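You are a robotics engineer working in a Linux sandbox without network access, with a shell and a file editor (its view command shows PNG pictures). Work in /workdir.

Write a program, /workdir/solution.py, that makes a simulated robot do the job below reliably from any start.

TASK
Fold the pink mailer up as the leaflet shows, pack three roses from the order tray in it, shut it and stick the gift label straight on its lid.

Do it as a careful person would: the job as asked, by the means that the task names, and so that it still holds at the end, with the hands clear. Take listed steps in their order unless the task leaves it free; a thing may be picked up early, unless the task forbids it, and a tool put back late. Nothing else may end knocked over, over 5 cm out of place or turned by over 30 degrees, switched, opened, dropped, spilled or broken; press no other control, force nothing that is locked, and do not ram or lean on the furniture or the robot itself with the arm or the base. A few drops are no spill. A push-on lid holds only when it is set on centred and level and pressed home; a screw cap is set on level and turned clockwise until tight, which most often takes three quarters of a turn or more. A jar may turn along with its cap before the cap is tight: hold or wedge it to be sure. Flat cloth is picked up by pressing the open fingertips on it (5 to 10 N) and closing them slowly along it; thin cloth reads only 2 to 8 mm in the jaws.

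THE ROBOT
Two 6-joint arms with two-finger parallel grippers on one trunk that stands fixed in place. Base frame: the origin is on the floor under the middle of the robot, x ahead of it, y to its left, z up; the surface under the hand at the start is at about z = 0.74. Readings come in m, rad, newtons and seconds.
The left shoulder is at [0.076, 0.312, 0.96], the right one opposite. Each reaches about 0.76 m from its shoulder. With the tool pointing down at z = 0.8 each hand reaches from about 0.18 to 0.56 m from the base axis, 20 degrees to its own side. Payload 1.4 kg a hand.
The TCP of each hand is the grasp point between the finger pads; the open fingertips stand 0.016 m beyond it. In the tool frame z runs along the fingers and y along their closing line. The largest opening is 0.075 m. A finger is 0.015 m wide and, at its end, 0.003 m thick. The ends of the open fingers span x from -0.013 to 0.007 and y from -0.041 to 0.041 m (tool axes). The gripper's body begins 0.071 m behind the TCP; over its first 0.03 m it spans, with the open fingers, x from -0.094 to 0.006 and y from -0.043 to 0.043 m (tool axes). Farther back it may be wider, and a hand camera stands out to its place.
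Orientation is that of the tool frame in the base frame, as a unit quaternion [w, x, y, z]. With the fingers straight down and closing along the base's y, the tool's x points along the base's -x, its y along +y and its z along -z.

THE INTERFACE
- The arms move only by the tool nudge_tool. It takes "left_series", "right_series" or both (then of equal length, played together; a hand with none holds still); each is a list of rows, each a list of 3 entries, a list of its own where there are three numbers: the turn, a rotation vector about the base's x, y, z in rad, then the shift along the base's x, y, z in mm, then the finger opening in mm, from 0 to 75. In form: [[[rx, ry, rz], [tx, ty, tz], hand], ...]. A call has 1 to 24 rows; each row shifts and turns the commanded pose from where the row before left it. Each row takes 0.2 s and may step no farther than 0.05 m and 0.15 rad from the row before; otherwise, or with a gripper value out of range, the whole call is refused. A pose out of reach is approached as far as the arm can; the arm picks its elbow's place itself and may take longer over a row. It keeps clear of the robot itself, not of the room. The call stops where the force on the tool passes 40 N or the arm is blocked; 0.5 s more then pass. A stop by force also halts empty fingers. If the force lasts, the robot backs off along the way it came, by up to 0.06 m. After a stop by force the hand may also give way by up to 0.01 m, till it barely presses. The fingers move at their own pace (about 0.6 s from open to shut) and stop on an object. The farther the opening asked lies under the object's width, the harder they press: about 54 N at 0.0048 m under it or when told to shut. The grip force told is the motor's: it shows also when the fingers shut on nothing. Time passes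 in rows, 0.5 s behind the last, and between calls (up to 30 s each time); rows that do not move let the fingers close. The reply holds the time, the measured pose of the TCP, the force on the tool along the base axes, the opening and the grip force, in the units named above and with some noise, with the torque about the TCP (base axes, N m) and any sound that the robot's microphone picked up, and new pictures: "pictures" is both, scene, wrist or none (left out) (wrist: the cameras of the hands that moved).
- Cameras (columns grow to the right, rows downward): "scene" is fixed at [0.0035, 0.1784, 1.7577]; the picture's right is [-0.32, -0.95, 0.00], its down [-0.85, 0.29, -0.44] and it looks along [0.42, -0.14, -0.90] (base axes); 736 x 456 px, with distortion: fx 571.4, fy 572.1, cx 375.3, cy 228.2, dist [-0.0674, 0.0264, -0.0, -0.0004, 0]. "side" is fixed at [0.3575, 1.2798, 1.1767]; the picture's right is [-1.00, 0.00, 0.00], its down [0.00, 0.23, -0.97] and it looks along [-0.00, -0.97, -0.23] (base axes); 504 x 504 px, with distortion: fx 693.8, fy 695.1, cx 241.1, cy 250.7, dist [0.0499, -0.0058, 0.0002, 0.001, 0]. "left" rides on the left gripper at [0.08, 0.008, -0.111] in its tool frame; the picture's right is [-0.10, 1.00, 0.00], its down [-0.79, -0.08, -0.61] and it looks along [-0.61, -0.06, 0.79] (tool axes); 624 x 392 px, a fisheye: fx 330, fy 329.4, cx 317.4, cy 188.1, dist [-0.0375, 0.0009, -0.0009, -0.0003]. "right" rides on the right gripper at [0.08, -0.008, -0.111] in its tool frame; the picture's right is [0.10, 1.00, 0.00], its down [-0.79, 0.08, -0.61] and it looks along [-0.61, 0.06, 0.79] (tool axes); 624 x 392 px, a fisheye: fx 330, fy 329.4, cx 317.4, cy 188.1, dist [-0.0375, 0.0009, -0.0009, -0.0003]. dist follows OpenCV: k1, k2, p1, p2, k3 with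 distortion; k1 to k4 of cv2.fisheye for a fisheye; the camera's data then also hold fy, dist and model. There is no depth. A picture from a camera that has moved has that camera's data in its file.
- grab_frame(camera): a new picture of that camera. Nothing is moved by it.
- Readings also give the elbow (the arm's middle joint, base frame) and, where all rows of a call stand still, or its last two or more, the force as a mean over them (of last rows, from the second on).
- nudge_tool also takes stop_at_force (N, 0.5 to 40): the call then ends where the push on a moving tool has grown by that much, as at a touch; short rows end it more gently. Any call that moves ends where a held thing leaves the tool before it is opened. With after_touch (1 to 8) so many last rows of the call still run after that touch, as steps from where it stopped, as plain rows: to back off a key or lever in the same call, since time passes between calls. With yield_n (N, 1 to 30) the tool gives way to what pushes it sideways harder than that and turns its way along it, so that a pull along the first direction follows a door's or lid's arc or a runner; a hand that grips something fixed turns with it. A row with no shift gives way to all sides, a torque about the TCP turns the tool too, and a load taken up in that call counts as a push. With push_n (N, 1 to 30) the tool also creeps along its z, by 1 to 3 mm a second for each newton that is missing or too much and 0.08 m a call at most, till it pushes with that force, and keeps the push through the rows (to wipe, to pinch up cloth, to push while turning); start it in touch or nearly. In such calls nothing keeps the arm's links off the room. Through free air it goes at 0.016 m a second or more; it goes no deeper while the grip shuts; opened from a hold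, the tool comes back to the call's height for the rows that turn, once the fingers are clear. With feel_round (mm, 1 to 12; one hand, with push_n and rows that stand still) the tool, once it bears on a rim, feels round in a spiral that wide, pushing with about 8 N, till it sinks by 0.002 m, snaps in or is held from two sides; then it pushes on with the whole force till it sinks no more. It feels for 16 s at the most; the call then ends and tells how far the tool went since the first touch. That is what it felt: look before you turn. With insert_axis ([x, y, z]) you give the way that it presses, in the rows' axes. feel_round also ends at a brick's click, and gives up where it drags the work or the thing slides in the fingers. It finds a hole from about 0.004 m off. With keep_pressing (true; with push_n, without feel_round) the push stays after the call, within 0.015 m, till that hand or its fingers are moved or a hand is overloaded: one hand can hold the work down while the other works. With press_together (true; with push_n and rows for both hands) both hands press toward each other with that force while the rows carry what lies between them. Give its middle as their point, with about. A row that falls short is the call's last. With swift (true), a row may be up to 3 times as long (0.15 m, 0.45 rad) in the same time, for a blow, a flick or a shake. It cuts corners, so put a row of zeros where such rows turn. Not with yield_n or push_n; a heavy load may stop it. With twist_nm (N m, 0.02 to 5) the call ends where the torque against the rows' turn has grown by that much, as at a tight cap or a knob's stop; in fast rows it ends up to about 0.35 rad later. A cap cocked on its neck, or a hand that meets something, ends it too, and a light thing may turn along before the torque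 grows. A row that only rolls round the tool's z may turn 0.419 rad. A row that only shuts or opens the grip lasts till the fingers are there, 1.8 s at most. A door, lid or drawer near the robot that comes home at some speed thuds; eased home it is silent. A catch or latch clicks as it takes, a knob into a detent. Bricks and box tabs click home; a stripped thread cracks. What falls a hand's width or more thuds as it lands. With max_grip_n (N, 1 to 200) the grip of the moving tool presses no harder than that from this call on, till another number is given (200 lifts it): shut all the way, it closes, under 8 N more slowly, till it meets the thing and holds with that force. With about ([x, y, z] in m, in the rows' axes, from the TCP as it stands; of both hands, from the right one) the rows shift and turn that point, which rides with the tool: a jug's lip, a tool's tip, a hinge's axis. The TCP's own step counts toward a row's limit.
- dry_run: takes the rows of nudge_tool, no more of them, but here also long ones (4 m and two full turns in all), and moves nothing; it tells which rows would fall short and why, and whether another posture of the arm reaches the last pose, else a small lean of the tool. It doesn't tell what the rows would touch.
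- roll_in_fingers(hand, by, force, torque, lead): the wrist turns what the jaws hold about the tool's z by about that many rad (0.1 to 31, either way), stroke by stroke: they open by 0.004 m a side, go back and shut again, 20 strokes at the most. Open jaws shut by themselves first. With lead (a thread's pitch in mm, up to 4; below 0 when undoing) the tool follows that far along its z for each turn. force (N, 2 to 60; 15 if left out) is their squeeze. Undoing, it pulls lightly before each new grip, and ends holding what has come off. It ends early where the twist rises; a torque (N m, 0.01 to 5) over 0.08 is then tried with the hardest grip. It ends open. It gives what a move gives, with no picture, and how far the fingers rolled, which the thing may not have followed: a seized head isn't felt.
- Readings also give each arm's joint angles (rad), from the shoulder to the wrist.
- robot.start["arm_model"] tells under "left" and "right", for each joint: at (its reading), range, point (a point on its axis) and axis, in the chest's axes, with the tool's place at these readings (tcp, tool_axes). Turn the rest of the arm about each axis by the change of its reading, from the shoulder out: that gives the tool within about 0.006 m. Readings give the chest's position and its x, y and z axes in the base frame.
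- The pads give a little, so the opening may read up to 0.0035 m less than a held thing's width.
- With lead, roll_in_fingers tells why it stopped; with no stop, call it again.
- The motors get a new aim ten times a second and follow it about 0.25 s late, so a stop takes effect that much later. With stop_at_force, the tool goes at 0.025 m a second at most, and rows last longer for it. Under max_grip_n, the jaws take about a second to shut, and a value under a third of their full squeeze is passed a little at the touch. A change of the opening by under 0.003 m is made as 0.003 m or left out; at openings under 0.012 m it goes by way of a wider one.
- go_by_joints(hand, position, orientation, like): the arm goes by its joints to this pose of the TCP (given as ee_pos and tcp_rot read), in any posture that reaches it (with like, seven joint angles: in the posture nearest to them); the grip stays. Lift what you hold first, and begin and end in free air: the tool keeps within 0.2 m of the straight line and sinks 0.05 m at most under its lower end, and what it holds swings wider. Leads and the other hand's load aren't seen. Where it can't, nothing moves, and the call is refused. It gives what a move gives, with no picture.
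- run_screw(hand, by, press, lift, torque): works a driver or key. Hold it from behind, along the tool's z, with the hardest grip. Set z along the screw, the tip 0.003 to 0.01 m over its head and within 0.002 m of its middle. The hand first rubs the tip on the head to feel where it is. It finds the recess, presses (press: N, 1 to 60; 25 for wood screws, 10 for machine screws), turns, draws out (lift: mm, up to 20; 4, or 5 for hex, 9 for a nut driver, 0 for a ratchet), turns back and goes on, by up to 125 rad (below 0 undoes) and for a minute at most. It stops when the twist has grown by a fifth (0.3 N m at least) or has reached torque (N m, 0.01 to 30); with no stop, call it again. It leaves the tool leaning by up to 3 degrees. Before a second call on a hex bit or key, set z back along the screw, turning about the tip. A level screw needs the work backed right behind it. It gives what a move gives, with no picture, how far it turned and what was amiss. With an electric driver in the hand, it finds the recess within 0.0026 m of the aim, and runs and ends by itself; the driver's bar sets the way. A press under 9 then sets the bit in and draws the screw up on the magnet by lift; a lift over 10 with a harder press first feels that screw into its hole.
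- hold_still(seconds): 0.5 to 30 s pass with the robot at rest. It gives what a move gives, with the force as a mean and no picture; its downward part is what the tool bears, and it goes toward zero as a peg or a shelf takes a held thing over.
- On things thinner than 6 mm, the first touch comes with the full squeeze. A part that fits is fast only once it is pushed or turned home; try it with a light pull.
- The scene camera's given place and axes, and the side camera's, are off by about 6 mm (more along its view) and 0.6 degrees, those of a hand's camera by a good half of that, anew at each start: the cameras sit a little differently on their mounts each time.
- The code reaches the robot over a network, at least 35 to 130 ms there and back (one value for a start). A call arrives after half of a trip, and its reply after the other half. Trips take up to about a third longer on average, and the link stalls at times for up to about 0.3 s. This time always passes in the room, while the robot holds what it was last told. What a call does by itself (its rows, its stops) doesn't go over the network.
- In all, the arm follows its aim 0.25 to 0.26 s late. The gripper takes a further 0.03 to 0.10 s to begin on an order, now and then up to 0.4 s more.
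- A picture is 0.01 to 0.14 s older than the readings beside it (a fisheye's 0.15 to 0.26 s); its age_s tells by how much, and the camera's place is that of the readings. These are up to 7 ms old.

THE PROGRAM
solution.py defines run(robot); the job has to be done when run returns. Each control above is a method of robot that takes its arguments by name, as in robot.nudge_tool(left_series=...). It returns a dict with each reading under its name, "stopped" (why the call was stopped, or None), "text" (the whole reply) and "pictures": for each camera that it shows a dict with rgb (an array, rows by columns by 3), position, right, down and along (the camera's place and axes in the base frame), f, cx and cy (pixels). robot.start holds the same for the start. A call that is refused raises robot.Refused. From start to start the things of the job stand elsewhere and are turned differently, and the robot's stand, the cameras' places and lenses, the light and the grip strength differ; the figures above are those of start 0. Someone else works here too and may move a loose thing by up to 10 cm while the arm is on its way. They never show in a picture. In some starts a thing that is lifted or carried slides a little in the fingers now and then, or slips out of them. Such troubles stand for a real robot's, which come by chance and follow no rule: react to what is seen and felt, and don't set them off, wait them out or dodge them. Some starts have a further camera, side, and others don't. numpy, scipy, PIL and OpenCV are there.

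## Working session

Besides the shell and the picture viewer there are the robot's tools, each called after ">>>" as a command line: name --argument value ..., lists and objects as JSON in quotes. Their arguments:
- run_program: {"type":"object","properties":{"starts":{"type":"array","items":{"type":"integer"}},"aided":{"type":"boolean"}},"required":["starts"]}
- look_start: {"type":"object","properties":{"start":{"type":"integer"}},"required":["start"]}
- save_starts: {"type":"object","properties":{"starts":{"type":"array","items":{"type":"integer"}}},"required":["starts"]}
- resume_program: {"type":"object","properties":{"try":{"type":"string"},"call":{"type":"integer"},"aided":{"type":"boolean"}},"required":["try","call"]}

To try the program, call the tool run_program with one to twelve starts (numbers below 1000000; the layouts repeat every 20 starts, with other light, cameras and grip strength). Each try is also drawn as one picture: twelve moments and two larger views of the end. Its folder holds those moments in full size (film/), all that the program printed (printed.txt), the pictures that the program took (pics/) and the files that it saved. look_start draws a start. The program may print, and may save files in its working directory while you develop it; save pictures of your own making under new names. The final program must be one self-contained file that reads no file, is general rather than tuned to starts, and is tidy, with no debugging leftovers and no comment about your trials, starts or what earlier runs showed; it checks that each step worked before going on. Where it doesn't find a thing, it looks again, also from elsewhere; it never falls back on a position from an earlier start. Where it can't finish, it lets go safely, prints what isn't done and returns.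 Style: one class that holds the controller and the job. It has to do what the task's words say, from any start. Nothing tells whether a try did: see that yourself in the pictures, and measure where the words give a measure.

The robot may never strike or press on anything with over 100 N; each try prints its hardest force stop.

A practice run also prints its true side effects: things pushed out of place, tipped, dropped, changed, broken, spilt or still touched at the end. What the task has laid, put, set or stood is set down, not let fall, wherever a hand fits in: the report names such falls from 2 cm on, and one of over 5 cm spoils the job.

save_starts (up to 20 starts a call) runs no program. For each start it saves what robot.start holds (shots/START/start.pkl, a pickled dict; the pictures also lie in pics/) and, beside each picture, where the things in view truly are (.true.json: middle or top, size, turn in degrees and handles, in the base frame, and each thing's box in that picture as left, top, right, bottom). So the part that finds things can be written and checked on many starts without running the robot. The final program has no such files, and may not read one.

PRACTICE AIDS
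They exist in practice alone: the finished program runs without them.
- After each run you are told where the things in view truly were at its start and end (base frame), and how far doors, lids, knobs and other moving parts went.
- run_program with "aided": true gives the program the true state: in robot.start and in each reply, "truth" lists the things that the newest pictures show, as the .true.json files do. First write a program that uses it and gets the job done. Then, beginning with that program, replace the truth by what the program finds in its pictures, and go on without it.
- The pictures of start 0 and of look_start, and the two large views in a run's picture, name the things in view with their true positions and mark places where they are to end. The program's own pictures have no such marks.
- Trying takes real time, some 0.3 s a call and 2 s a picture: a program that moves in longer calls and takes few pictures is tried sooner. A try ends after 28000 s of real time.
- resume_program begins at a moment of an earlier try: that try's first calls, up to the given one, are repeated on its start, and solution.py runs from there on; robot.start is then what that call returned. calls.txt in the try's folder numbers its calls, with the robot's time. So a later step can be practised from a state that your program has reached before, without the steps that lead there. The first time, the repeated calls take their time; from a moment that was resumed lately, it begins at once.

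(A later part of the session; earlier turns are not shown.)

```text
truly, at the end (base frame, m): pink mailer middle [0.41, -0.111, 0.741], turned -108.0 degrees; rose middle [0.437, -0.118, 0.768], turned 111.0 degrees; pink mailer inside top [0.414, -0.112, 0.743], turned -108.0 degrees; rose middle [0.402, -0.149, 0.768], turned 23.0 degrees; rose middle [0.421, -0.074, 0.768], turned -105.0 degrees; gift label middle [0.433, -0.478, 0.815], turned -96.0 degrees; label feeder middle [0.479, -0.483, 0.777], turned -96.0 degrees; pink mailer right wall top middle [0.384, -0.192, 0.799], turned to 81.2 degrees (shut 90.0, open 0.0); pink mailer right lid wing middle [0.386, -0.181, 0.814], turned to 96.8 degrees (shut 90.0, open 0.0); pink mailer right outer wall middle [0.383, -0.195, 0.77], turned to 89.6 degrees (shut 90.0, open 0.0); pink mailer right inner wall middle [0.385, -0.188, 0.772], turned to 98.0 degrees (shut 90.0, open 0.0); pink mailer right back ear middle [0.413, -0.201, 0.769], turned to 89.5 degrees (shut 90.0, open 0.0); pink mailer tuck flap middle [0.359, -0.095, 0.852], turned to 57.7 degrees (shut 90.0, open 0.0); pink mailer lid middle [0.421, -0.114, 0.83], turned to 53.2 degrees (shut 90.0, open 0.0); order tray middle [0.476, 0.163, 0.746], turned -173.0 degrees
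truly, parts that move: pink mailer left inner wall turns from 90 (shut) to 0 (open) degrees: -0 at the start, -0.1 to 109.6 on the way, 97.2 at the end; pink mailer left wall top turns from 90 (shut) to 0 (open) degrees: -0 at the start, -0.3 to 98.4 on the way, 82 at the end; pink mailer left outer wall turns from 90 (shut) to 0 (open) degrees: 0 at the start, -1.3 to 90.4 on the way, 89.6 at the end; pink mailer right outer wall turns from 90 (shut) to 0 (open) degrees: 0 at the start, -0.1 to 90.4 on the way, 89.6 at the end; pink mailer back wall turns from 90 (shut) to 0 (open) degrees: -0 at the start, -0 to 161 on the way, 90 at the end; pink mailer right back ear turns from 90 (shut) to 0 (open) degrees: 0 at the start, -73.5 to 144 on the way, 89.5 at the end; pink mailer right wall top turns from 90 (shut) to 0 (open) degrees: -0 at the start, -0 to 98.2 on the way, 81.2 at the end; pink mailer left back ear turns from 90 (shut) to 0 (open) degrees: 0 at the start, -73.8 to 144.1 on the way, 89.5 at the end
Not done: shut the lid, stick the label on. Reason: the lid does not stay shut.

start 68: the program ran to its end; ended at 1481 s after 722 calls; force stops 0; side effects: none; picture: runs/092_start68/film.png
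truly, at the start (base frame, m): pink mailer middle [0.316, 0.025, 0.741], turned -112.0 degrees; rose middle [0.421, 0.284, 0.769], turned 130.0 degrees; pink mailer inside top [0.32, 0.023, 0.743], turned -112.0 degrees; rose middle [0.442, 0.407, 0.769], turned -10.0 degrees; rose middle [0.475, 0.338, 0.769], turned 60.0 degrees; gift label middle [0.408, -0.345, 0.815], turned -66.0 degrees; pink mailer right outer wall middle [0.272, -0.084, 0.741], turned to 0.0 degrees (shut 90.0, open 0.0); pink mailer right front ear middle [0.2, -0.046, 0.741], turned to -0.0 degrees (shut 90.0, open 0.0); pink mailer right wall top middle [0.26, -0.114, 0.741], turned to -0.0 degrees (shut 90.0, open 0.0); pink mailer right inner wall middle [0.249, -0.143, 0.741], turned to -0.0 degrees (shut 90.0, open 0.0); pink mailer front wall middle [0.24, 0.055, 0.741], turned to -0.0 degrees (shut 90.0, open 0.0); pink mailer right back ear middle [0.351, -0.106, 0.741], turned to 0.0 degrees (shut 90.0, open 0.0); pink mailer back wall middle [0.393, -0.006, 0.741], turned to -0.0 degrees (shut 90.0, open 0.0); pink mailer right lid wing middle [0.432, -0.127, 0.741], turned to 0.0 degrees (shut 90.0, open 0.0); pink mailer left front ear middle [0.281, 0.156, 0.741], turned to -0.0 degrees (shut 90.0, open 0.0); pink mailer left outer wall middle [0.359, 0.133, 0.741], turned to 0.0 degrees (shut 90.0, open 0.0)
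truly, at the end (base frame, m): pink mailer middle [0.413, -0.021, 0.741], turned -84.0 degrees; rose middle [0.439, -0.021, 0.768], turned 6.0 degrees; pink mailer inside top [0.417, -0.021, 0.743], turned -84.0 degrees; rose middle [0.413, -0.069, 0.768], turned -103.0 degrees; rose middle [0.409, 0.02, 0.768], turned 52.0 degrees; gift label middle [0.417, -0.039, 0.798], turned -84.0 degrees; label feeder middle [0.45, -0.327, 0.777], turned -66.0 degrees; order tray middle [0.453, 0.342, 0.746], turned 170.0 degrees; pink mailer right front ear middle [0.391, -0.109, 0.769], turned to 89.5 degrees (shut 90.0, open 0.0); pink mailer right wall top middle [0.422, -0.106, 0.799], turned to 80.0 degrees (shut 90.0, open 0.0)
truly, parts that move: pink mailer right outer wall turns from 90 (shut) to 0 (open) degrees: 0 at the start, -0.1 to 90.4 on the way, 89.6 at the end; pink mailer right front ear turns from 90 (shut) to 0 (open) degrees: -0 at the start, -0 to 172 on the way, 89.5 at the end; pink mailer right wall top turns from 90 (shut) to 0 (open) degrees: -0 at the start, -0 to 98.2 on the way, 80 at the end; pink mailer right inner wall turns from 90 (shut) to 0 (open) degrees: -0 at the start, -0 to 110.8 on the way, 99.2 at the end; pink mailer front wall turns from 90 (shut) to 0 (open) degrees: -0 at the start, -0 to 91.3 on the way, 89.4 at the end; pink mailer right back ear turns from 90 (shut) to 0 (open) degrees: 0 at the start, -73.5 to 146.9 on the way, 89.5 at the end; pink mailer back wall turns from 90 (shut) to 0 (open) degrees: -0 at the start, -0 to 161 on the way, 91 at the end; pink mailer right lid wing turns from 90 (shut) to 0 (open) degrees: 0 at the start, -0.1 to 172 on the way, 97.1 at the end

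start 69: the program ran to its end; ended at 1299 s after 664 calls; force stops 0; side effects: none; picture: runs/092_start69/film.png
truly, at the start (base frame, m): pink mailer middle [0.29, -0.06, 0.741], turned -62.0 degrees; rose middle [0.375, 0.262, 0.769], turned -44.0 degrees; pink mailer inside top [0.293, -0.058, 0.743], turned -62.0 degrees; rose middle [0.336, 0.328, 0.769], turned 26.0 degrees; rose middle [0.45, 0.277, 0.769], turned -114.0 degrees; gift label middle [0.401, -0.432, 0.815], turned -65.0 degrees; pink mailer left lid wing middle [0.388, 0.104, 0.741], turned to 0.0 degrees (shut 90.0, open 0.0); order tray middle [0.384, 0.282, 0.746], turned 66.0 degrees; pink mailer right outer wall middle [0.345, -0.163, 0.741], turned to 0.0 degrees (shut 90.0, open 0.0); pink mailer left back ear middle [0.31, 0.074, 0.741], turned to 0.0 degrees (shut 90.0, open 0.0); pink mailer right wall top middle [0.36, -0.191, 0.741], turned to -0.0 degrees (shut 90.0, open 0.0); pink mailer right front ear middle [0.269, -0.194, 0.741], turned to -0.0 degrees (shut 90.0, open 0.0); pink mailer right back ear middle [0.412, -0.117, 0.741], turned to 0.0 degrees (shut 90.0, open 0.0); pink mailer front wall middle [0.217, -0.099, 0.741], turned to -0.0 degrees (shut 90.0, open 0.0); pink mailer back wall middle [0.363, -0.021, 0.741], turned to -0.0 degrees (shut 90.0, open 0.0); pink mailer right inner wall middle [0.375, -0.219, 0.741], turned to -0.0 degrees (shut 90.0, open 0.0)
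truly, at the end (base frame, m): pink mailer middle [0.417, -0.041, 0.741], turned -115.0 degrees; rose middle [0.44, -0.054, 0.768], turned -152.0 degrees; pink mailer inside top [0.421, -0.043, 0.743], turned -115.0 degrees; rose middle [0.394, -0.079, 0.768], turned -130.0 degrees; rose middle [0.433, -0.011, 0.768], turned -60.0 degrees; gift label middle [0.401, -0.432, 0.815], turned -65.0 degrees; label feeder middle [0.442, -0.413, 0.777], turned -65.0 degrees; order tray middle [0.384, 0.282, 0.746], turned 66.0 degrees; pink mailer right wall top middle [0.382, -0.118, 0.799], turned to 80.2 degrees (shut 90.0, open 0.0); pink mailer right lid wing middle [0.384, -0.108, 0.813], turned to 96.1 degrees (shut 90.0, open 0.0); pink mailer right outer wall middle [0.38, -0.121, 0.77], turned to 89.6 degrees (shut 90.0, open 0.0); pink mailer right back ear middle [0.409, -0.131, 0.768], turned to 89.5 degrees (shut 90.0, open 0.0); pink mailer right inner wall middle [0.383, -0.115, 0.772], turned to 99.0 degrees (shut 90.0, open 0.0); pink mailer right front ear middle [0.354, -0.106, 0.768], turned to 89.5 degrees (shut 90.0, open 0.0)
truly, parts that move: pink mailer left lid wing turns from 90 (shut) to 0 (open) degrees: 0 at the start, 0 to 172 on the way, 96.5 at the end; pink mailer right outer wall turns from 90 (shut) to 0 (open) degrees: 0 at the start, -0.1 to 90.4 on the way, 89.6 at the end; pink mailer left back ear turns from 90 (shut) to 0 (open) degrees: 0 at the start, -72.5 to 144.6 on the way, 89.5 at the end; pink mailer right wall top turns from 90 (shut) to 0 (open) degrees: -0 at the start, -0 to 98.8 on the way, 80.2 at the end; pink mailer right front ear turns from 90 (shut) to 0 (open) degrees: -0 at the start, -0 to 167.5 on the way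, 89.5 at the end; pink mailer right back ear turns from 90 (shut) to 0 (open) degrees: 0 at the start, -72.1 to 145.9 on the way, 89.5 at the end; pink mailer front wall turns from 90 (shut) to 0 (open) degrees: -0 at the start, -0 to 91.3 on the way, 90.6 at the end; pink mailer back wall turns from 90 (shut) to 0 (open) degrees: -0 at the start, -0 to 160.6 on the way, 91.2 at the end
Not done: shut the lid, stick the label on. Reason: the lid does not stay shut.

start 70: the program ran to its end; ended at 1320 s after 662 calls; force stops 0; side effects: none; picture: runs/092_start70/film.png
truly, at the start (base frame, m): pink mailer middle [0.426, -0.151, 0.741], turned -83.0 degrees; rose middle [0.622, 0.2, 0.769], turned 63.0 degrees; pink mailer inside top [0.43, -0.151, 0.743], turned -83.0 degrees; rose middle [0.586, 0.267, 0.769], turned -7.0 degrees; rose middle [0.571, 0.144, 0.769], turned 133.0 degrees; gift label middle [0.499, -0.465, 0.815], turned -78.0 degrees; pink mailer right front ear middle [0.359, -0.269, 0.741], turned to -0.0 degrees (shut 90.0, open 0.0); pink mailer right inner wall middle [0.449, -0.33, 0.741], turned to -0.0 degrees (shut 90.0, open 0.0); pink mailer right wall top middle [0.445, -0.299, 0.741], turned to -0.0 degrees (shut 90.0, open 0.0); label feeder middle [0.544, -0.455, 0.777], turned -78.0 degrees; pink mailer right outer wall middle [0.441, -0.267, 0.741], turned to 0.0 degrees (shut 90.0, open 0.0); pink mailer front wall middle [0.345, -0.161, 0.741], turned to -0.0 degrees (shut 90.0, open 0.0); pink mailer right back ear middle [0.52, -0.249, 0.741], turned to 0.0 degrees (shut 90.0, open 0.0)
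truly, at the end (base frame, m): pink mailer middle [0.384, -0.082, 0.741], turned -100.0 degrees; rose middle [0.412, -0.088, 0.768], turned 125.0 degrees; pink mailer inside top [0.388, -0.083, 0.743], turned -100.0 degrees; rose middle [0.371, -0.128, 0.768], turned 26.0 degrees; rose middle [0.391, -0.046, 0.768], turned -109.0 degrees; gift label middle [0.499, -0.465, 0.815], turned -78.0 degrees; label feeder middle [0.544, -0.455, 0.777], turned -78.0 degrees; pink mailer right wall top middle [0.37, -0.166, 0.799], turned to 81.5 degrees (shut 90.0, open 0.0); pink mailer right lid wing middle [0.37, -0.155, 0.813], turned to 96.9 degrees (shut 90.0, open 0.0); pink mailer right outer wall middle [0.369, -0.169, 0.77], turned to 89.6 degrees (shut 90.0, open 0.0); pink mailer right front ear middle [0.34, -0.161, 0.768], turned to 89.5 degrees (shut 90.0, open 0.0); pink mailer right inner wall middle [0.37, -0.162, 0.772], turned to 97.7 degrees (shut 90.0, open 0.0); pink mailer right back ear middle [0.399, -0.171, 0.768], turned to 89.5 degrees (shut 90.0, open 0.0); pink mailer tuck flap middle [0.331, -0.073, 0.851], turned to 59.3 degrees (shut 90.0, open 0.0); pink mailer lid middle [0.395, -0.084, 0.83], turned to 53.3 degrees (shut 90.0, open 0.0)
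truly, parts that move: pink mailer right front ear turns from 90 (shut) to 0 (open) degrees: -0 at the start, -0 to 167.3 on the way, 89.5 at the end; pink mailer right inner wall turns from 90 (shut) to 0 (open) degrees: -0 at the start, -0 to 110 on the way, 97.7 at the end; pink mailer right wall top turns from 90 (shut) to 0 (open) degrees: -0 at the start, -0 to 98.1 on the way, 81.5 at the end; pink mailer right outer wall turns from 90 (shut) to 0 (open) degrees: 0 at the start, -0.1 to 90.4 on the way, 89.6 at the end; pink mailer front wall turns from 90 (shut) to 0 (open) degrees: -0 at the start, -1.3 to 91.3 on the way, 90.6 at the end; pink mailer right back ear turns from 90 (shut) to 0 (open) degrees: 0 at the start, -72.3 to 143.3 on the way, 89.5 at the end; pink mailer left back ear turns from 90 (shut) to 0 (open) degrees: 0 at the start, -72.7 to 149.8 on the way, 89.5 at the end; pink mailer left inner wall turns from 90 (shut) to 0 (open) degrees: -0 at the start, -0 to 106.7 on the way, 98.2 at the end
Not done: shut the lid, stick the label on. Reason: the lid does not stay shut.

start 76: the program ran to its end; ended at 1294 s after 642 calls; force stops 0; side effects: none; picture: runs/092_start76/film.png
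truly, at the start (base frame, m): pink mailer middle [0.413, -0.046, 0.741], turned -71.0 degrees; rose middle [0.428, 0.258, 0.769], turned -50.0 degrees; pink mailer inside top [0.417, -0.045, 0.743], turned -71.0 degrees; rose middle [0.396, 0.327, 0.769], turned 20.0 degrees; rose middle [0.504, 0.265, 0.769], turned -120.0 degrees; gift label middle [0.518, -0.353, 0.815], turned -72.0 degrees; pink mailer front wall middle [0.335, -0.073, 0.741], turned to -0.0 degrees (shut 90.0, open 0.0); pink mailer right front ear middle [0.371, -0.175, 0.741], turned to -0.0 degrees (shut 90.0, open 0.0); pink mailer left inner wall middle [0.355, 0.124, 0.741], turned to -0.0 degrees (shut 90.0, open 0.0); order tray middle [0.439, 0.277, 0.746], turned 60.0 degrees; pink mailer left wall top middle [0.365, 0.094, 0.741], turned to -0.0 degrees (shut 90.0, open 0.0); pink mailer right outer wall middle [0.451, -0.157, 0.741], turned to 0.0 degrees (shut 90.0, open 0.0); pink mailer left front ear middle [0.301, 0.03, 0.741], turned to -0.0 degrees (shut 90.0, open 0.0); pink mailer right wall top middle [0.461, -0.187, 0.741], turned to -0.0 degrees (shut 90.0, open 0.0); pink mailer left outer wall middle [0.375, 0.064, 0.741], turned to 0.0 degrees (shut 90.0, open 0.0); pink mailer right inner wall middle [0.471, -0.217, 0.741], turned to -0.0 degrees (shut 90.0, open 0.0)
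truly, at the end (base frame, m): pink mailer middle [0.374, -0.068, 0.741], turned -100.0 degrees; rose middle [0.399, -0.075, 0.768], turned -142.0 degrees; pink mailer inside top [0.378, -0.069, 0.743], turned -100.0 degrees; rose middle [0.361, -0.112, 0.768], turned -111.0 degrees; rose middle [0.383, -0.032, 0.768], turned -80.0 degrees; gift label middle [0.518, -0.353, 0.815], turned -72.0 degrees; order tray middle [0.44, 0.281, 0.746], turned 62.0 degrees; pink mailer right wall top middle [0.359, -0.152, 0.799], turned to 80.6 degrees (shut 90.0, open 0.0); pink mailer right lid wing middle [0.36, -0.142, 0.814], turned to 97.0 degrees (shut 90.0, open 0.0); label feeder middle [0.562, -0.339, 0.777], turned -72.0 degrees; pink mailer right outer wall middle [0.359, -0.156, 0.77], turned to 89.6 degrees (shut 90.0, open 0.0); pink mailer right front ear middle [0.33, -0.147, 0.768], turned to 89.5 degrees (shut 90.0, open 0.0); pink mailer right inner wall middle [0.36, -0.149, 0.772], turned to 98.6 degrees (shut 90.0, open 0.0); pink mailer right back ear middle [0.389, -0.157, 0.768], turned to 89.5 degrees (shut 90.0, open 0.0); pink mailer tuck flap middle [0.322, -0.059, 0.851], turned to 59.8 degrees (shut 90.0, open 0.0)
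truly, parts that move: pink mailer front wall turns from 90 (shut) to 0 (open) degrees: -0 at the start, -1.1 to 91.4 on the way, 90.6 at the end; pink mailer right front ear turns from 90 (shut) to 0 (open) degrees: -0 at the start, -0 to 168.1 on the way, 89.5 at the end; pink mailer left inner wall turns from 90 (shut) to 0 (open) degrees: -0 at the start, -0.2 to 109.8 on the way, 97.1 at the end; pink mailer left wall top turns from 90 (shut) to 0 (open) degrees: -0 at the start, -0.1 to 98.6 on the way, 82.2 at the end; pink mailer right outer wall turns from 90 (shut) to 0 (open) degrees: 0 at the start, -0.1 to 90.4 on the way, 89.6 at the end; pink mailer left front ear turns from 90 (shut) to 0 (open) degrees: -0 at the start, -0 to 167.2 on the way, 89.9 at the end; pink mailer right wall top turns from 90 (shut) to 0 (open) degrees: -0 at the start, -0 to 98.9 on the way, 80.6 at the end; pink mailer left outer wall turns from 90 (shut) to 0 (open) degrees: 0 at the start, -1 to 90.4 on the way, 89.6 at the end
Not done: shut the lid, stick the label on. Reason: the lid does not stay shut.

start 77: the program ran to its end; ended at 1204 s after 526 calls; force stops 0; side effects: none; picture: runs/092_start77/film.png
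truly, at the start (base frame, m): pink mailer middle [0.417, 0.001, 0.741], turned -60.0 degrees; rose middle [0.578, 0.388, 0.769], turned 84.0 degrees; pink mailer inside top [0.421, 0.003, 0.743], turned -60.0 degrees; rose middle [0.521, 0.438, 0.769], turned 14.0 degrees; rose middle [0.55, 0.317, 0.769], turned 154.0 degrees; gift label middle [0.474, -0.327, 0.815], turned -88.0 degrees; label feeder middle [0.52, -0.325, 0.777], turned -88.0 degrees; pink mailer right front ear middle [0.4, -0.134, 0.741], turned to -0.0 degrees (shut 90.0, open 0.0); pink mailer right inner wall middle [0.506, -0.156, 0.741], turned to -0.0 degrees (shut 90.0, open 0.0); pink mailer right wall top middle [0.49, -0.129, 0.741], turned to -0.0 degrees (shut 90.0, open 0.0); pink mailer right outer wall middle [0.475, -0.101, 0.741], turned to 0.0 degrees (shut 90.0, open 0.0); order tray middle [0.557, 0.383, 0.746], turned -166.0 degrees; pink mailer left inner wall middle [0.328, 0.158, 0.741], turned to -0.0 degrees (shut 90.0, open 0.0); pink mailer front wall middle [0.346, -0.04, 0.741], turned to -0.0 degrees (shut 90.0, open 0.0)
truly, at the end (base frame, m): pink mailer middle [0.451, 0.03, 0.741], turned -97.0 degrees; rose middle [0.474, 0.027, 0.768], turned 127.0 degrees; pink mailer inside top [0.455, 0.029, 0.743], turned -97.0 degrees; rose middle [0.548, 0.331, 0.769], turned 154.0 degrees; rose middle [0.521, 0.438, 0.769], turned 14.0 degrees; gift label middle [0.474, -0.327, 0.815], turned -88.0 degrees; label feeder middle [0.52, -0.325, 0.777], turned -88.0 degrees; order tray middle [0.557, 0.383, 0.746], turned -166.0 degrees
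truly, parts that move: pink mailer right front ear turns from 90 (shut) to 0 (open) degrees: -0 at the start, -0 to 167.1 on the way, 89.5 at the end; pink mailer right inner wall turns from 90 (shut) to 0 (open) degrees: -0 at the start, -0 to 101.2 on the way, 99 at the end; pink mailer right wall top turns from 90 (shut) to 0 (open) degrees: -0 at the start, -0 to 98.8 on the way, 80.1 at the end; pink mailer right outer wall turns from 90 (shut) to 0 (open) degrees: 0 at the start, -0.5 to 90.3 on the way, 89.6 at the end; pink mailer left inner wall turns from 90 (shut) to 0 (open) degrees: -0 at the start, -0 to 108.7 on the way, 98.5 at the end; pink mailer front wall turns from 90 (shut) to 0 (open) degrees: -0 at the start, -0 to 89.4 on the way, 89.4 at the end; pink mailer left wall top turns from 90 (shut) to 0 (open) degrees: -0 at the start, -0 to 98.8 on the way, 80.7 at the end; pink mailer left back ear turns from 90 (shut) to 0 (open) degrees: 0 at the start, -77.2 to 144.6 on the way, 89.5 at the end
Not done: pack the roses, shut the lid, stick the label on. Reason: a rose is not in the mailer.
```

```bash
cd /workdir; ./sm 092
```

```text
092_start60 shut_lidx4 clicks ['251', '318'] thuds [] hard places ['[2811,176]'] end t 1427.7 cpu 108
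092_start61 pry_earx2 lock_side_wallx2 clicks ['272', '351'] thuds [] hard places ['[8329,415]', '[2139,247]'] end t 1364.8 cpu 100
092_start63 push_tox2 clicks ['247', '324'] thuds [] hard places [] end t 1366.6 cpu 93
092_start64 clicks ['251', '324'] thuds [] hard places [] end t 1298.4 cpu 92
092_start65 pack_rosex4 clicks ['249', '329'] thuds [] hard places [] end t 1335.0 cpu 94
092_start66 shut_lidx5 clicks ['250', '319'] thuds [] hard places [] EXC Failed('the lid does not stay shut') ['shut_mailer:1687'] end t 1251.4 cpu 92
092_start67 shut_lidx5 clicks ['260', '337'] thuds [] hard places ['[4668,374]', '[4392,302]'] EXC Failed('the lid does not stay shut') ['shut_mailer:1687'] end t 1352.4 cpu 96
092_start68 push_tox2 shut_lidx5 clicks ['266', '337'] thuds [] hard places ['[7777,389]'] end t 1480.6 cpu 100
092_start69 shut_lidx5 clicks ['252', '338'] thuds [] hard places ['[6646,187]'] EXC Failed('the lid does not stay shut') ['shut_mailer:1687'] end t 1299.3 cpu 93
092_start70 lock_side_wallx2 shut_lidx5 clicks ['253', '325'] thuds [] hard places ['[951,220]'] EXC Failed('the lid does not stay shut') ['shut_mailer:1687'] end t 1320.1 cpu 96
092_start76 push_tox2 shut_lidx5 clicks ['264', '333'] thuds [] hard places [] EXC Failed('the lid does not stay shut') ['shut_mailer:1687'] end t 1293.6 cpu 90
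092_start77 pry_earx2 turn_lid_overx2 nudge_back_wallx2 pack_rosex6 clicks ['258', '325'] thuds [] hard places [] EXC Failed('a rose is not in the mailer') ['pack_roses:1619'] end t 1204.2 cpu 158
```

```bash
cd /workdir; ls runs/092_start66; for n in 60 61 63 64 65 66 67 68 69 70 76; do echo "== $n"; sed -n '/LOOK lower_lid/,/===== shut_mailer/p' runs/092_start$n/log.txt | grep -E "lower_lid|play r|settle r|shut_lid r|press_lid_home|!!" | sed 's/ label=[^ ]*//; s/ g=[0-9.]*//' | cut -c1-130 | head -7; done
```

```text
calls.txt
film
film.png
log.pkl
log.txt
log0328.pkl
log0552.pkl
pics
printed.txt
solution.py
== 60
574 LOOK lower_lid  => ok 0.04/0 l=42 tk=50 [-4,0,0]
576 play r [-38,-13,97] d=[3,-5,-1] F=[-3,0,4] bw=90 l=48 tk=114
577 settle r [-38,-14,94] d=[3,-6,-4] F=[-4,-5,1] l=50 tk=115
578 settle r [-37,-14,97] d=[4,-6,-1] F=[-3,-6,1] l=48
579 shut_lid r [-43,-12,70] d=[7,-4,6] F=[-2,-2,5] bw=92 l=65 tk=116
581 shut_lid r [1,-6,109] d=[7,2,1] F=[1,0,-2] box=[-3,0,0] fw=89 l=47 tk=70
582 press_lid_home r [-45,-7,66] d=[-9,1,7] F=[-1,-2,14] box=[-4,0,0] fw=90 l=87 tk=40
== 61
615 LOOK lower_lid  => ok 0.04/0 l=39 tk=59 [-3,-1,0]
617 play r [-43,-10,101] d=[-2,-2,2] F=[-3,0,4] bw=90 l=48 tk=106
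618 shut_lid r [-45,-9,72] d=[5,-1,8] F=[-2,-2,5] l=65 tk=114
620 shut_lid r [-4,-10,107] d=[1,-2,0] F=[0,-1,-3] bw=91 tk=104
621 press_lid_home r [-42,-6,58] d=[-6,2,-1] F=[0,0,10] bw=92 fw=89 l=92 tk=88
== 63
581 LOOK lower_lid  => ok 0.04/0 l=39 tk=56 [-3,-1,0]
583 play r [-47,-6,99] d=[-6,2,1] F=[-5,0,4] bw=89 l=53 tk=99
584 settle r [-43,-6,99] d=[-2,2,1] F=[-5,-2,3] box=[-3,-2,0] bw=88 tk=104
585 shut_lid r [-45,-6,70] d=[5,2,5] F=[-2,-1,4] l=69 llw=97 tk=114
587 shut_lid r [-3,-5,104] d=[2,3,-3] F=[0,-1,-2] bw=89 l=72 llw=98 tk=102
588 press_lid_home r [-41,-6,59] d=[-5,2,0] F=[0,0,10] bw=90 fw=89 l=92 llw=96 tk=88
== 64
579 LOOK lower_lid  => ok 0.03/0 l=38 tk=60 [-2,-1,0]
581 play r [-44,-10,97] d=[-1,-2,0] F=[-3,2,4] fw=89 l=49 tk=106
582 shut_lid r [-44,-9,70] d=[7,-1,7] F=[-2,-2,6] fw=90 l=65 rlw=96 tk=116
584 shut_lid r [-7,-5,108] d=[1,3,1] F=[1,-1,-2] fw=89 l=91 tk=88
585 press_lid_home r [-40,-6,59] d=[-4,2,0] F=[0,0,12] l=92
== 65
596 LOOK lower_lid  => ok 0.05/0 l=40 tk=60 [-3,-1,0]
598 play r [-44,-11,99] d=[-3,-3,0] F=[-3,1,3] bw=89 fw=91 l=49 tk=106
599 settle r [-41,-11,96] d=[0,-3,-3] F=[-6,-4,2] l=50 tk=110
600 settle r [-42,-11,95] d=[-1,-3,-3] F=[-4,-5,2] 
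601 shut_lid r [-42,-9,70] d=[8,-1,6] F=[-2,-2,5] bw=88 fw=90 l=65 tk=118
603 shut_lid r [-3,-7,105] d=[2,1,-3] F=[1,-1,-2] bw=89 fw=91 l=64 tk=104
604 press_lid_home r [-43,-6,58] d=[-7,2,-1] F=[-1,-1,10] fw=89 l=92 tk=88
== 66
570 LOOK lower_lid  => ok 0.05/0 l=38 tk=64 [-4,0,0]
572 play r [-42,-13,96] d=[-1,-5,-2] F=[-4,-1,4] fw=89 l=50 tk=110
573 settle r [-43,-13,94] d=[-2,-5,-4] F=[-3,-5,1] bw=90 l=51
574 settle r [-43,-14,95] d=[-1,-6,-3] F=[-4,-6,1] l=50
575 shut_lid r [-44,-11,70] d=[6,-3,5] F=[-3,-2,5] fw=90 l=66 tk=117
577 shut_lid r [0,-9,107] d=[6,-1,0] F=[1,-1,-2] bw=91 fw=89 l=47 tk=70
578 press_lid_home r [-44,-8,66] d=[-8,0,7] F=[-2,-3,16] bw=89 fw=91 l=87 tk=35
== 67
614 LOOK lower_lid  => ok 0.04/0 l=41 tk=61 [-3,-1,0]
616 play r [-40,-11,99] d=[0,-3,-1] F=[-4,0,4] box=[-2,-1,0] bw=90 l=47 tk=109
617 shut_lid r [-42,-10,71] d=[7,-2,5] F=[-3,-3,5] box=[-3,-1,0] l=65 tk=117
619 shut_lid r [1,-7,107] d=[4,1,-1] F=[1,-1,-2] box=[-2,-1,0] bw=92 l=47 tk=70
620 press_lid_home r [-42,-8,65] d=[-6,0,6] F=[-1,-1,14] box=[-1,-1,1] bw=91 fw=91 l=86 tk=45
641 play r [-39,-12,98] d=[2,-4,-1] F=[-6,-3,1] box=[-2,0,0] bw=88 l=50 tk=110
642 settle r [-38,-11,98] d=[3,-3,-1] F=[-4,-4,2] box=[-2,0,1] bw=89 fw=90 l=49 tk=111
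== 68
591 LOOK lower_lid  => ok 0.03/0 l=41 tk=58 [-4,-2,0]
593 play r [-42,-10,98] d=[-1,-2,0] F=[-4,0,4] bw=89 fw=91 l=49 tk=110
594 shut_lid r [-43,-10,70] d=[7,-2,5] F=[-2,-3,5] bw=87 fw=90 l=67 tk=118
596 shut_lid r [1,-8,106] d=[6,0,-2] F=[0,0,-2] bw=89 fw=91 l=48 rlw=97 tk=71
597 press_lid_home r [-42,-6,66] d=[-6,2,7] F=[-1,-3,16] box=[-3,-2,0] bw=91 l=87 tk=44
617 play r [-39,-11,98] d=[2,-3,-1] F=[-5,-3,1] bw=89 l=49 tk=112
618 settle r [-39,-11,97] d=[1,-3,-2] F=[-4,-6,0] l=50
== 69
593 LOOK lower_lid  => ok 0.04/0 l=40 tk=58 [-4,-1,0]
595 play r [-45,-12,96] d=[-4,-4,-3] F=[-4,0,4] bw=90 l=52 tk=106
596 settle r [-42,-13,95] d=[-1,-5,-4] F=[-5,-5,2] box=[-4,-1,1] fw=88 tk=109
597 settle r [-43,-12,96] d=[-2,-4,-3] F=[-5,-6,0] l=51
598 shut_lid r [-40,-10,72] d=[10,-2,7] F=[-3,-1,2] box=[-4,-1,0] fw=90 l=63 tk=123
600 shut_lid r [1,-9,109] d=[5,-1,2] F=[0,0,-2] box=[-4,-1,1] bw=92 fw=88 l=46 tk=71
601 press_lid_home r [-44,-7,66] d=[-8,1,7] F=[-1,-2,16] box=[-4,-1,0] fw=91 l=87 tk=41
== 70
592 LOOK lower_lid  => ok 0.04/0 l=41 tk=64 [-4,1,0]
594 play r [-43,-11,97] d=[-2,-3,-2] F=[-2,0,4] l=46 tk=108
595 settle r [-43,-11,96] d=[-2,-3,-2] F=[-4,-4,0] bw=89 tk=109
596 settle r [-43,-11,95] d=[-1,-3,-3] F=[-5,-4,1] l=47
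597 shut_lid r [-40,-7,71] d=[10,1,6] F=[-2,-2,6] l=63 tk=122
599 shut_lid r [-1,-8,107] d=[4,0,0] F=[0,-1,-3] bw=91 l=48 tk=71
600 press_lid_home r [-46,-7,64] d=[-10,1,5] F=[-2,-3,16] box=[-3,1,0] fw=91 l=87 tk=41
== 76
574 LOOK lower_lid  => ok 0.04/0 l=43 tk=58 [-3,-1,0]
576 play r [-41,-11,97] d=[0,-3,-1] F=[-4,-1,3] bw=90 fw=89 l=46 tk=111
577 shut_lid r [-39,-10,71] d=[12,-2,7] F=[-3,-2,6] fw=90 l=62 tk=123
579 shut_lid r [0,-5,109] d=[5,3,2] F=[1,0,-3] bw=93 fw=87 l=47 tk=74
580 press_lid_home r [-45,-6,66] d=[-9,2,7] F=[-2,-1,16] box=[-2,-1,0] bw=91 fw=91 l=87 tk=41
600 play r [-40,-12,98] d=[2,-4,0] F=[-5,-3,1] box=[-2,-1,0] bw=89 fw=92 l=48 tk=111
601 settle r [-39,-11,98] d=[2,-3,0] F=[-4,-4,1] tk=112
```

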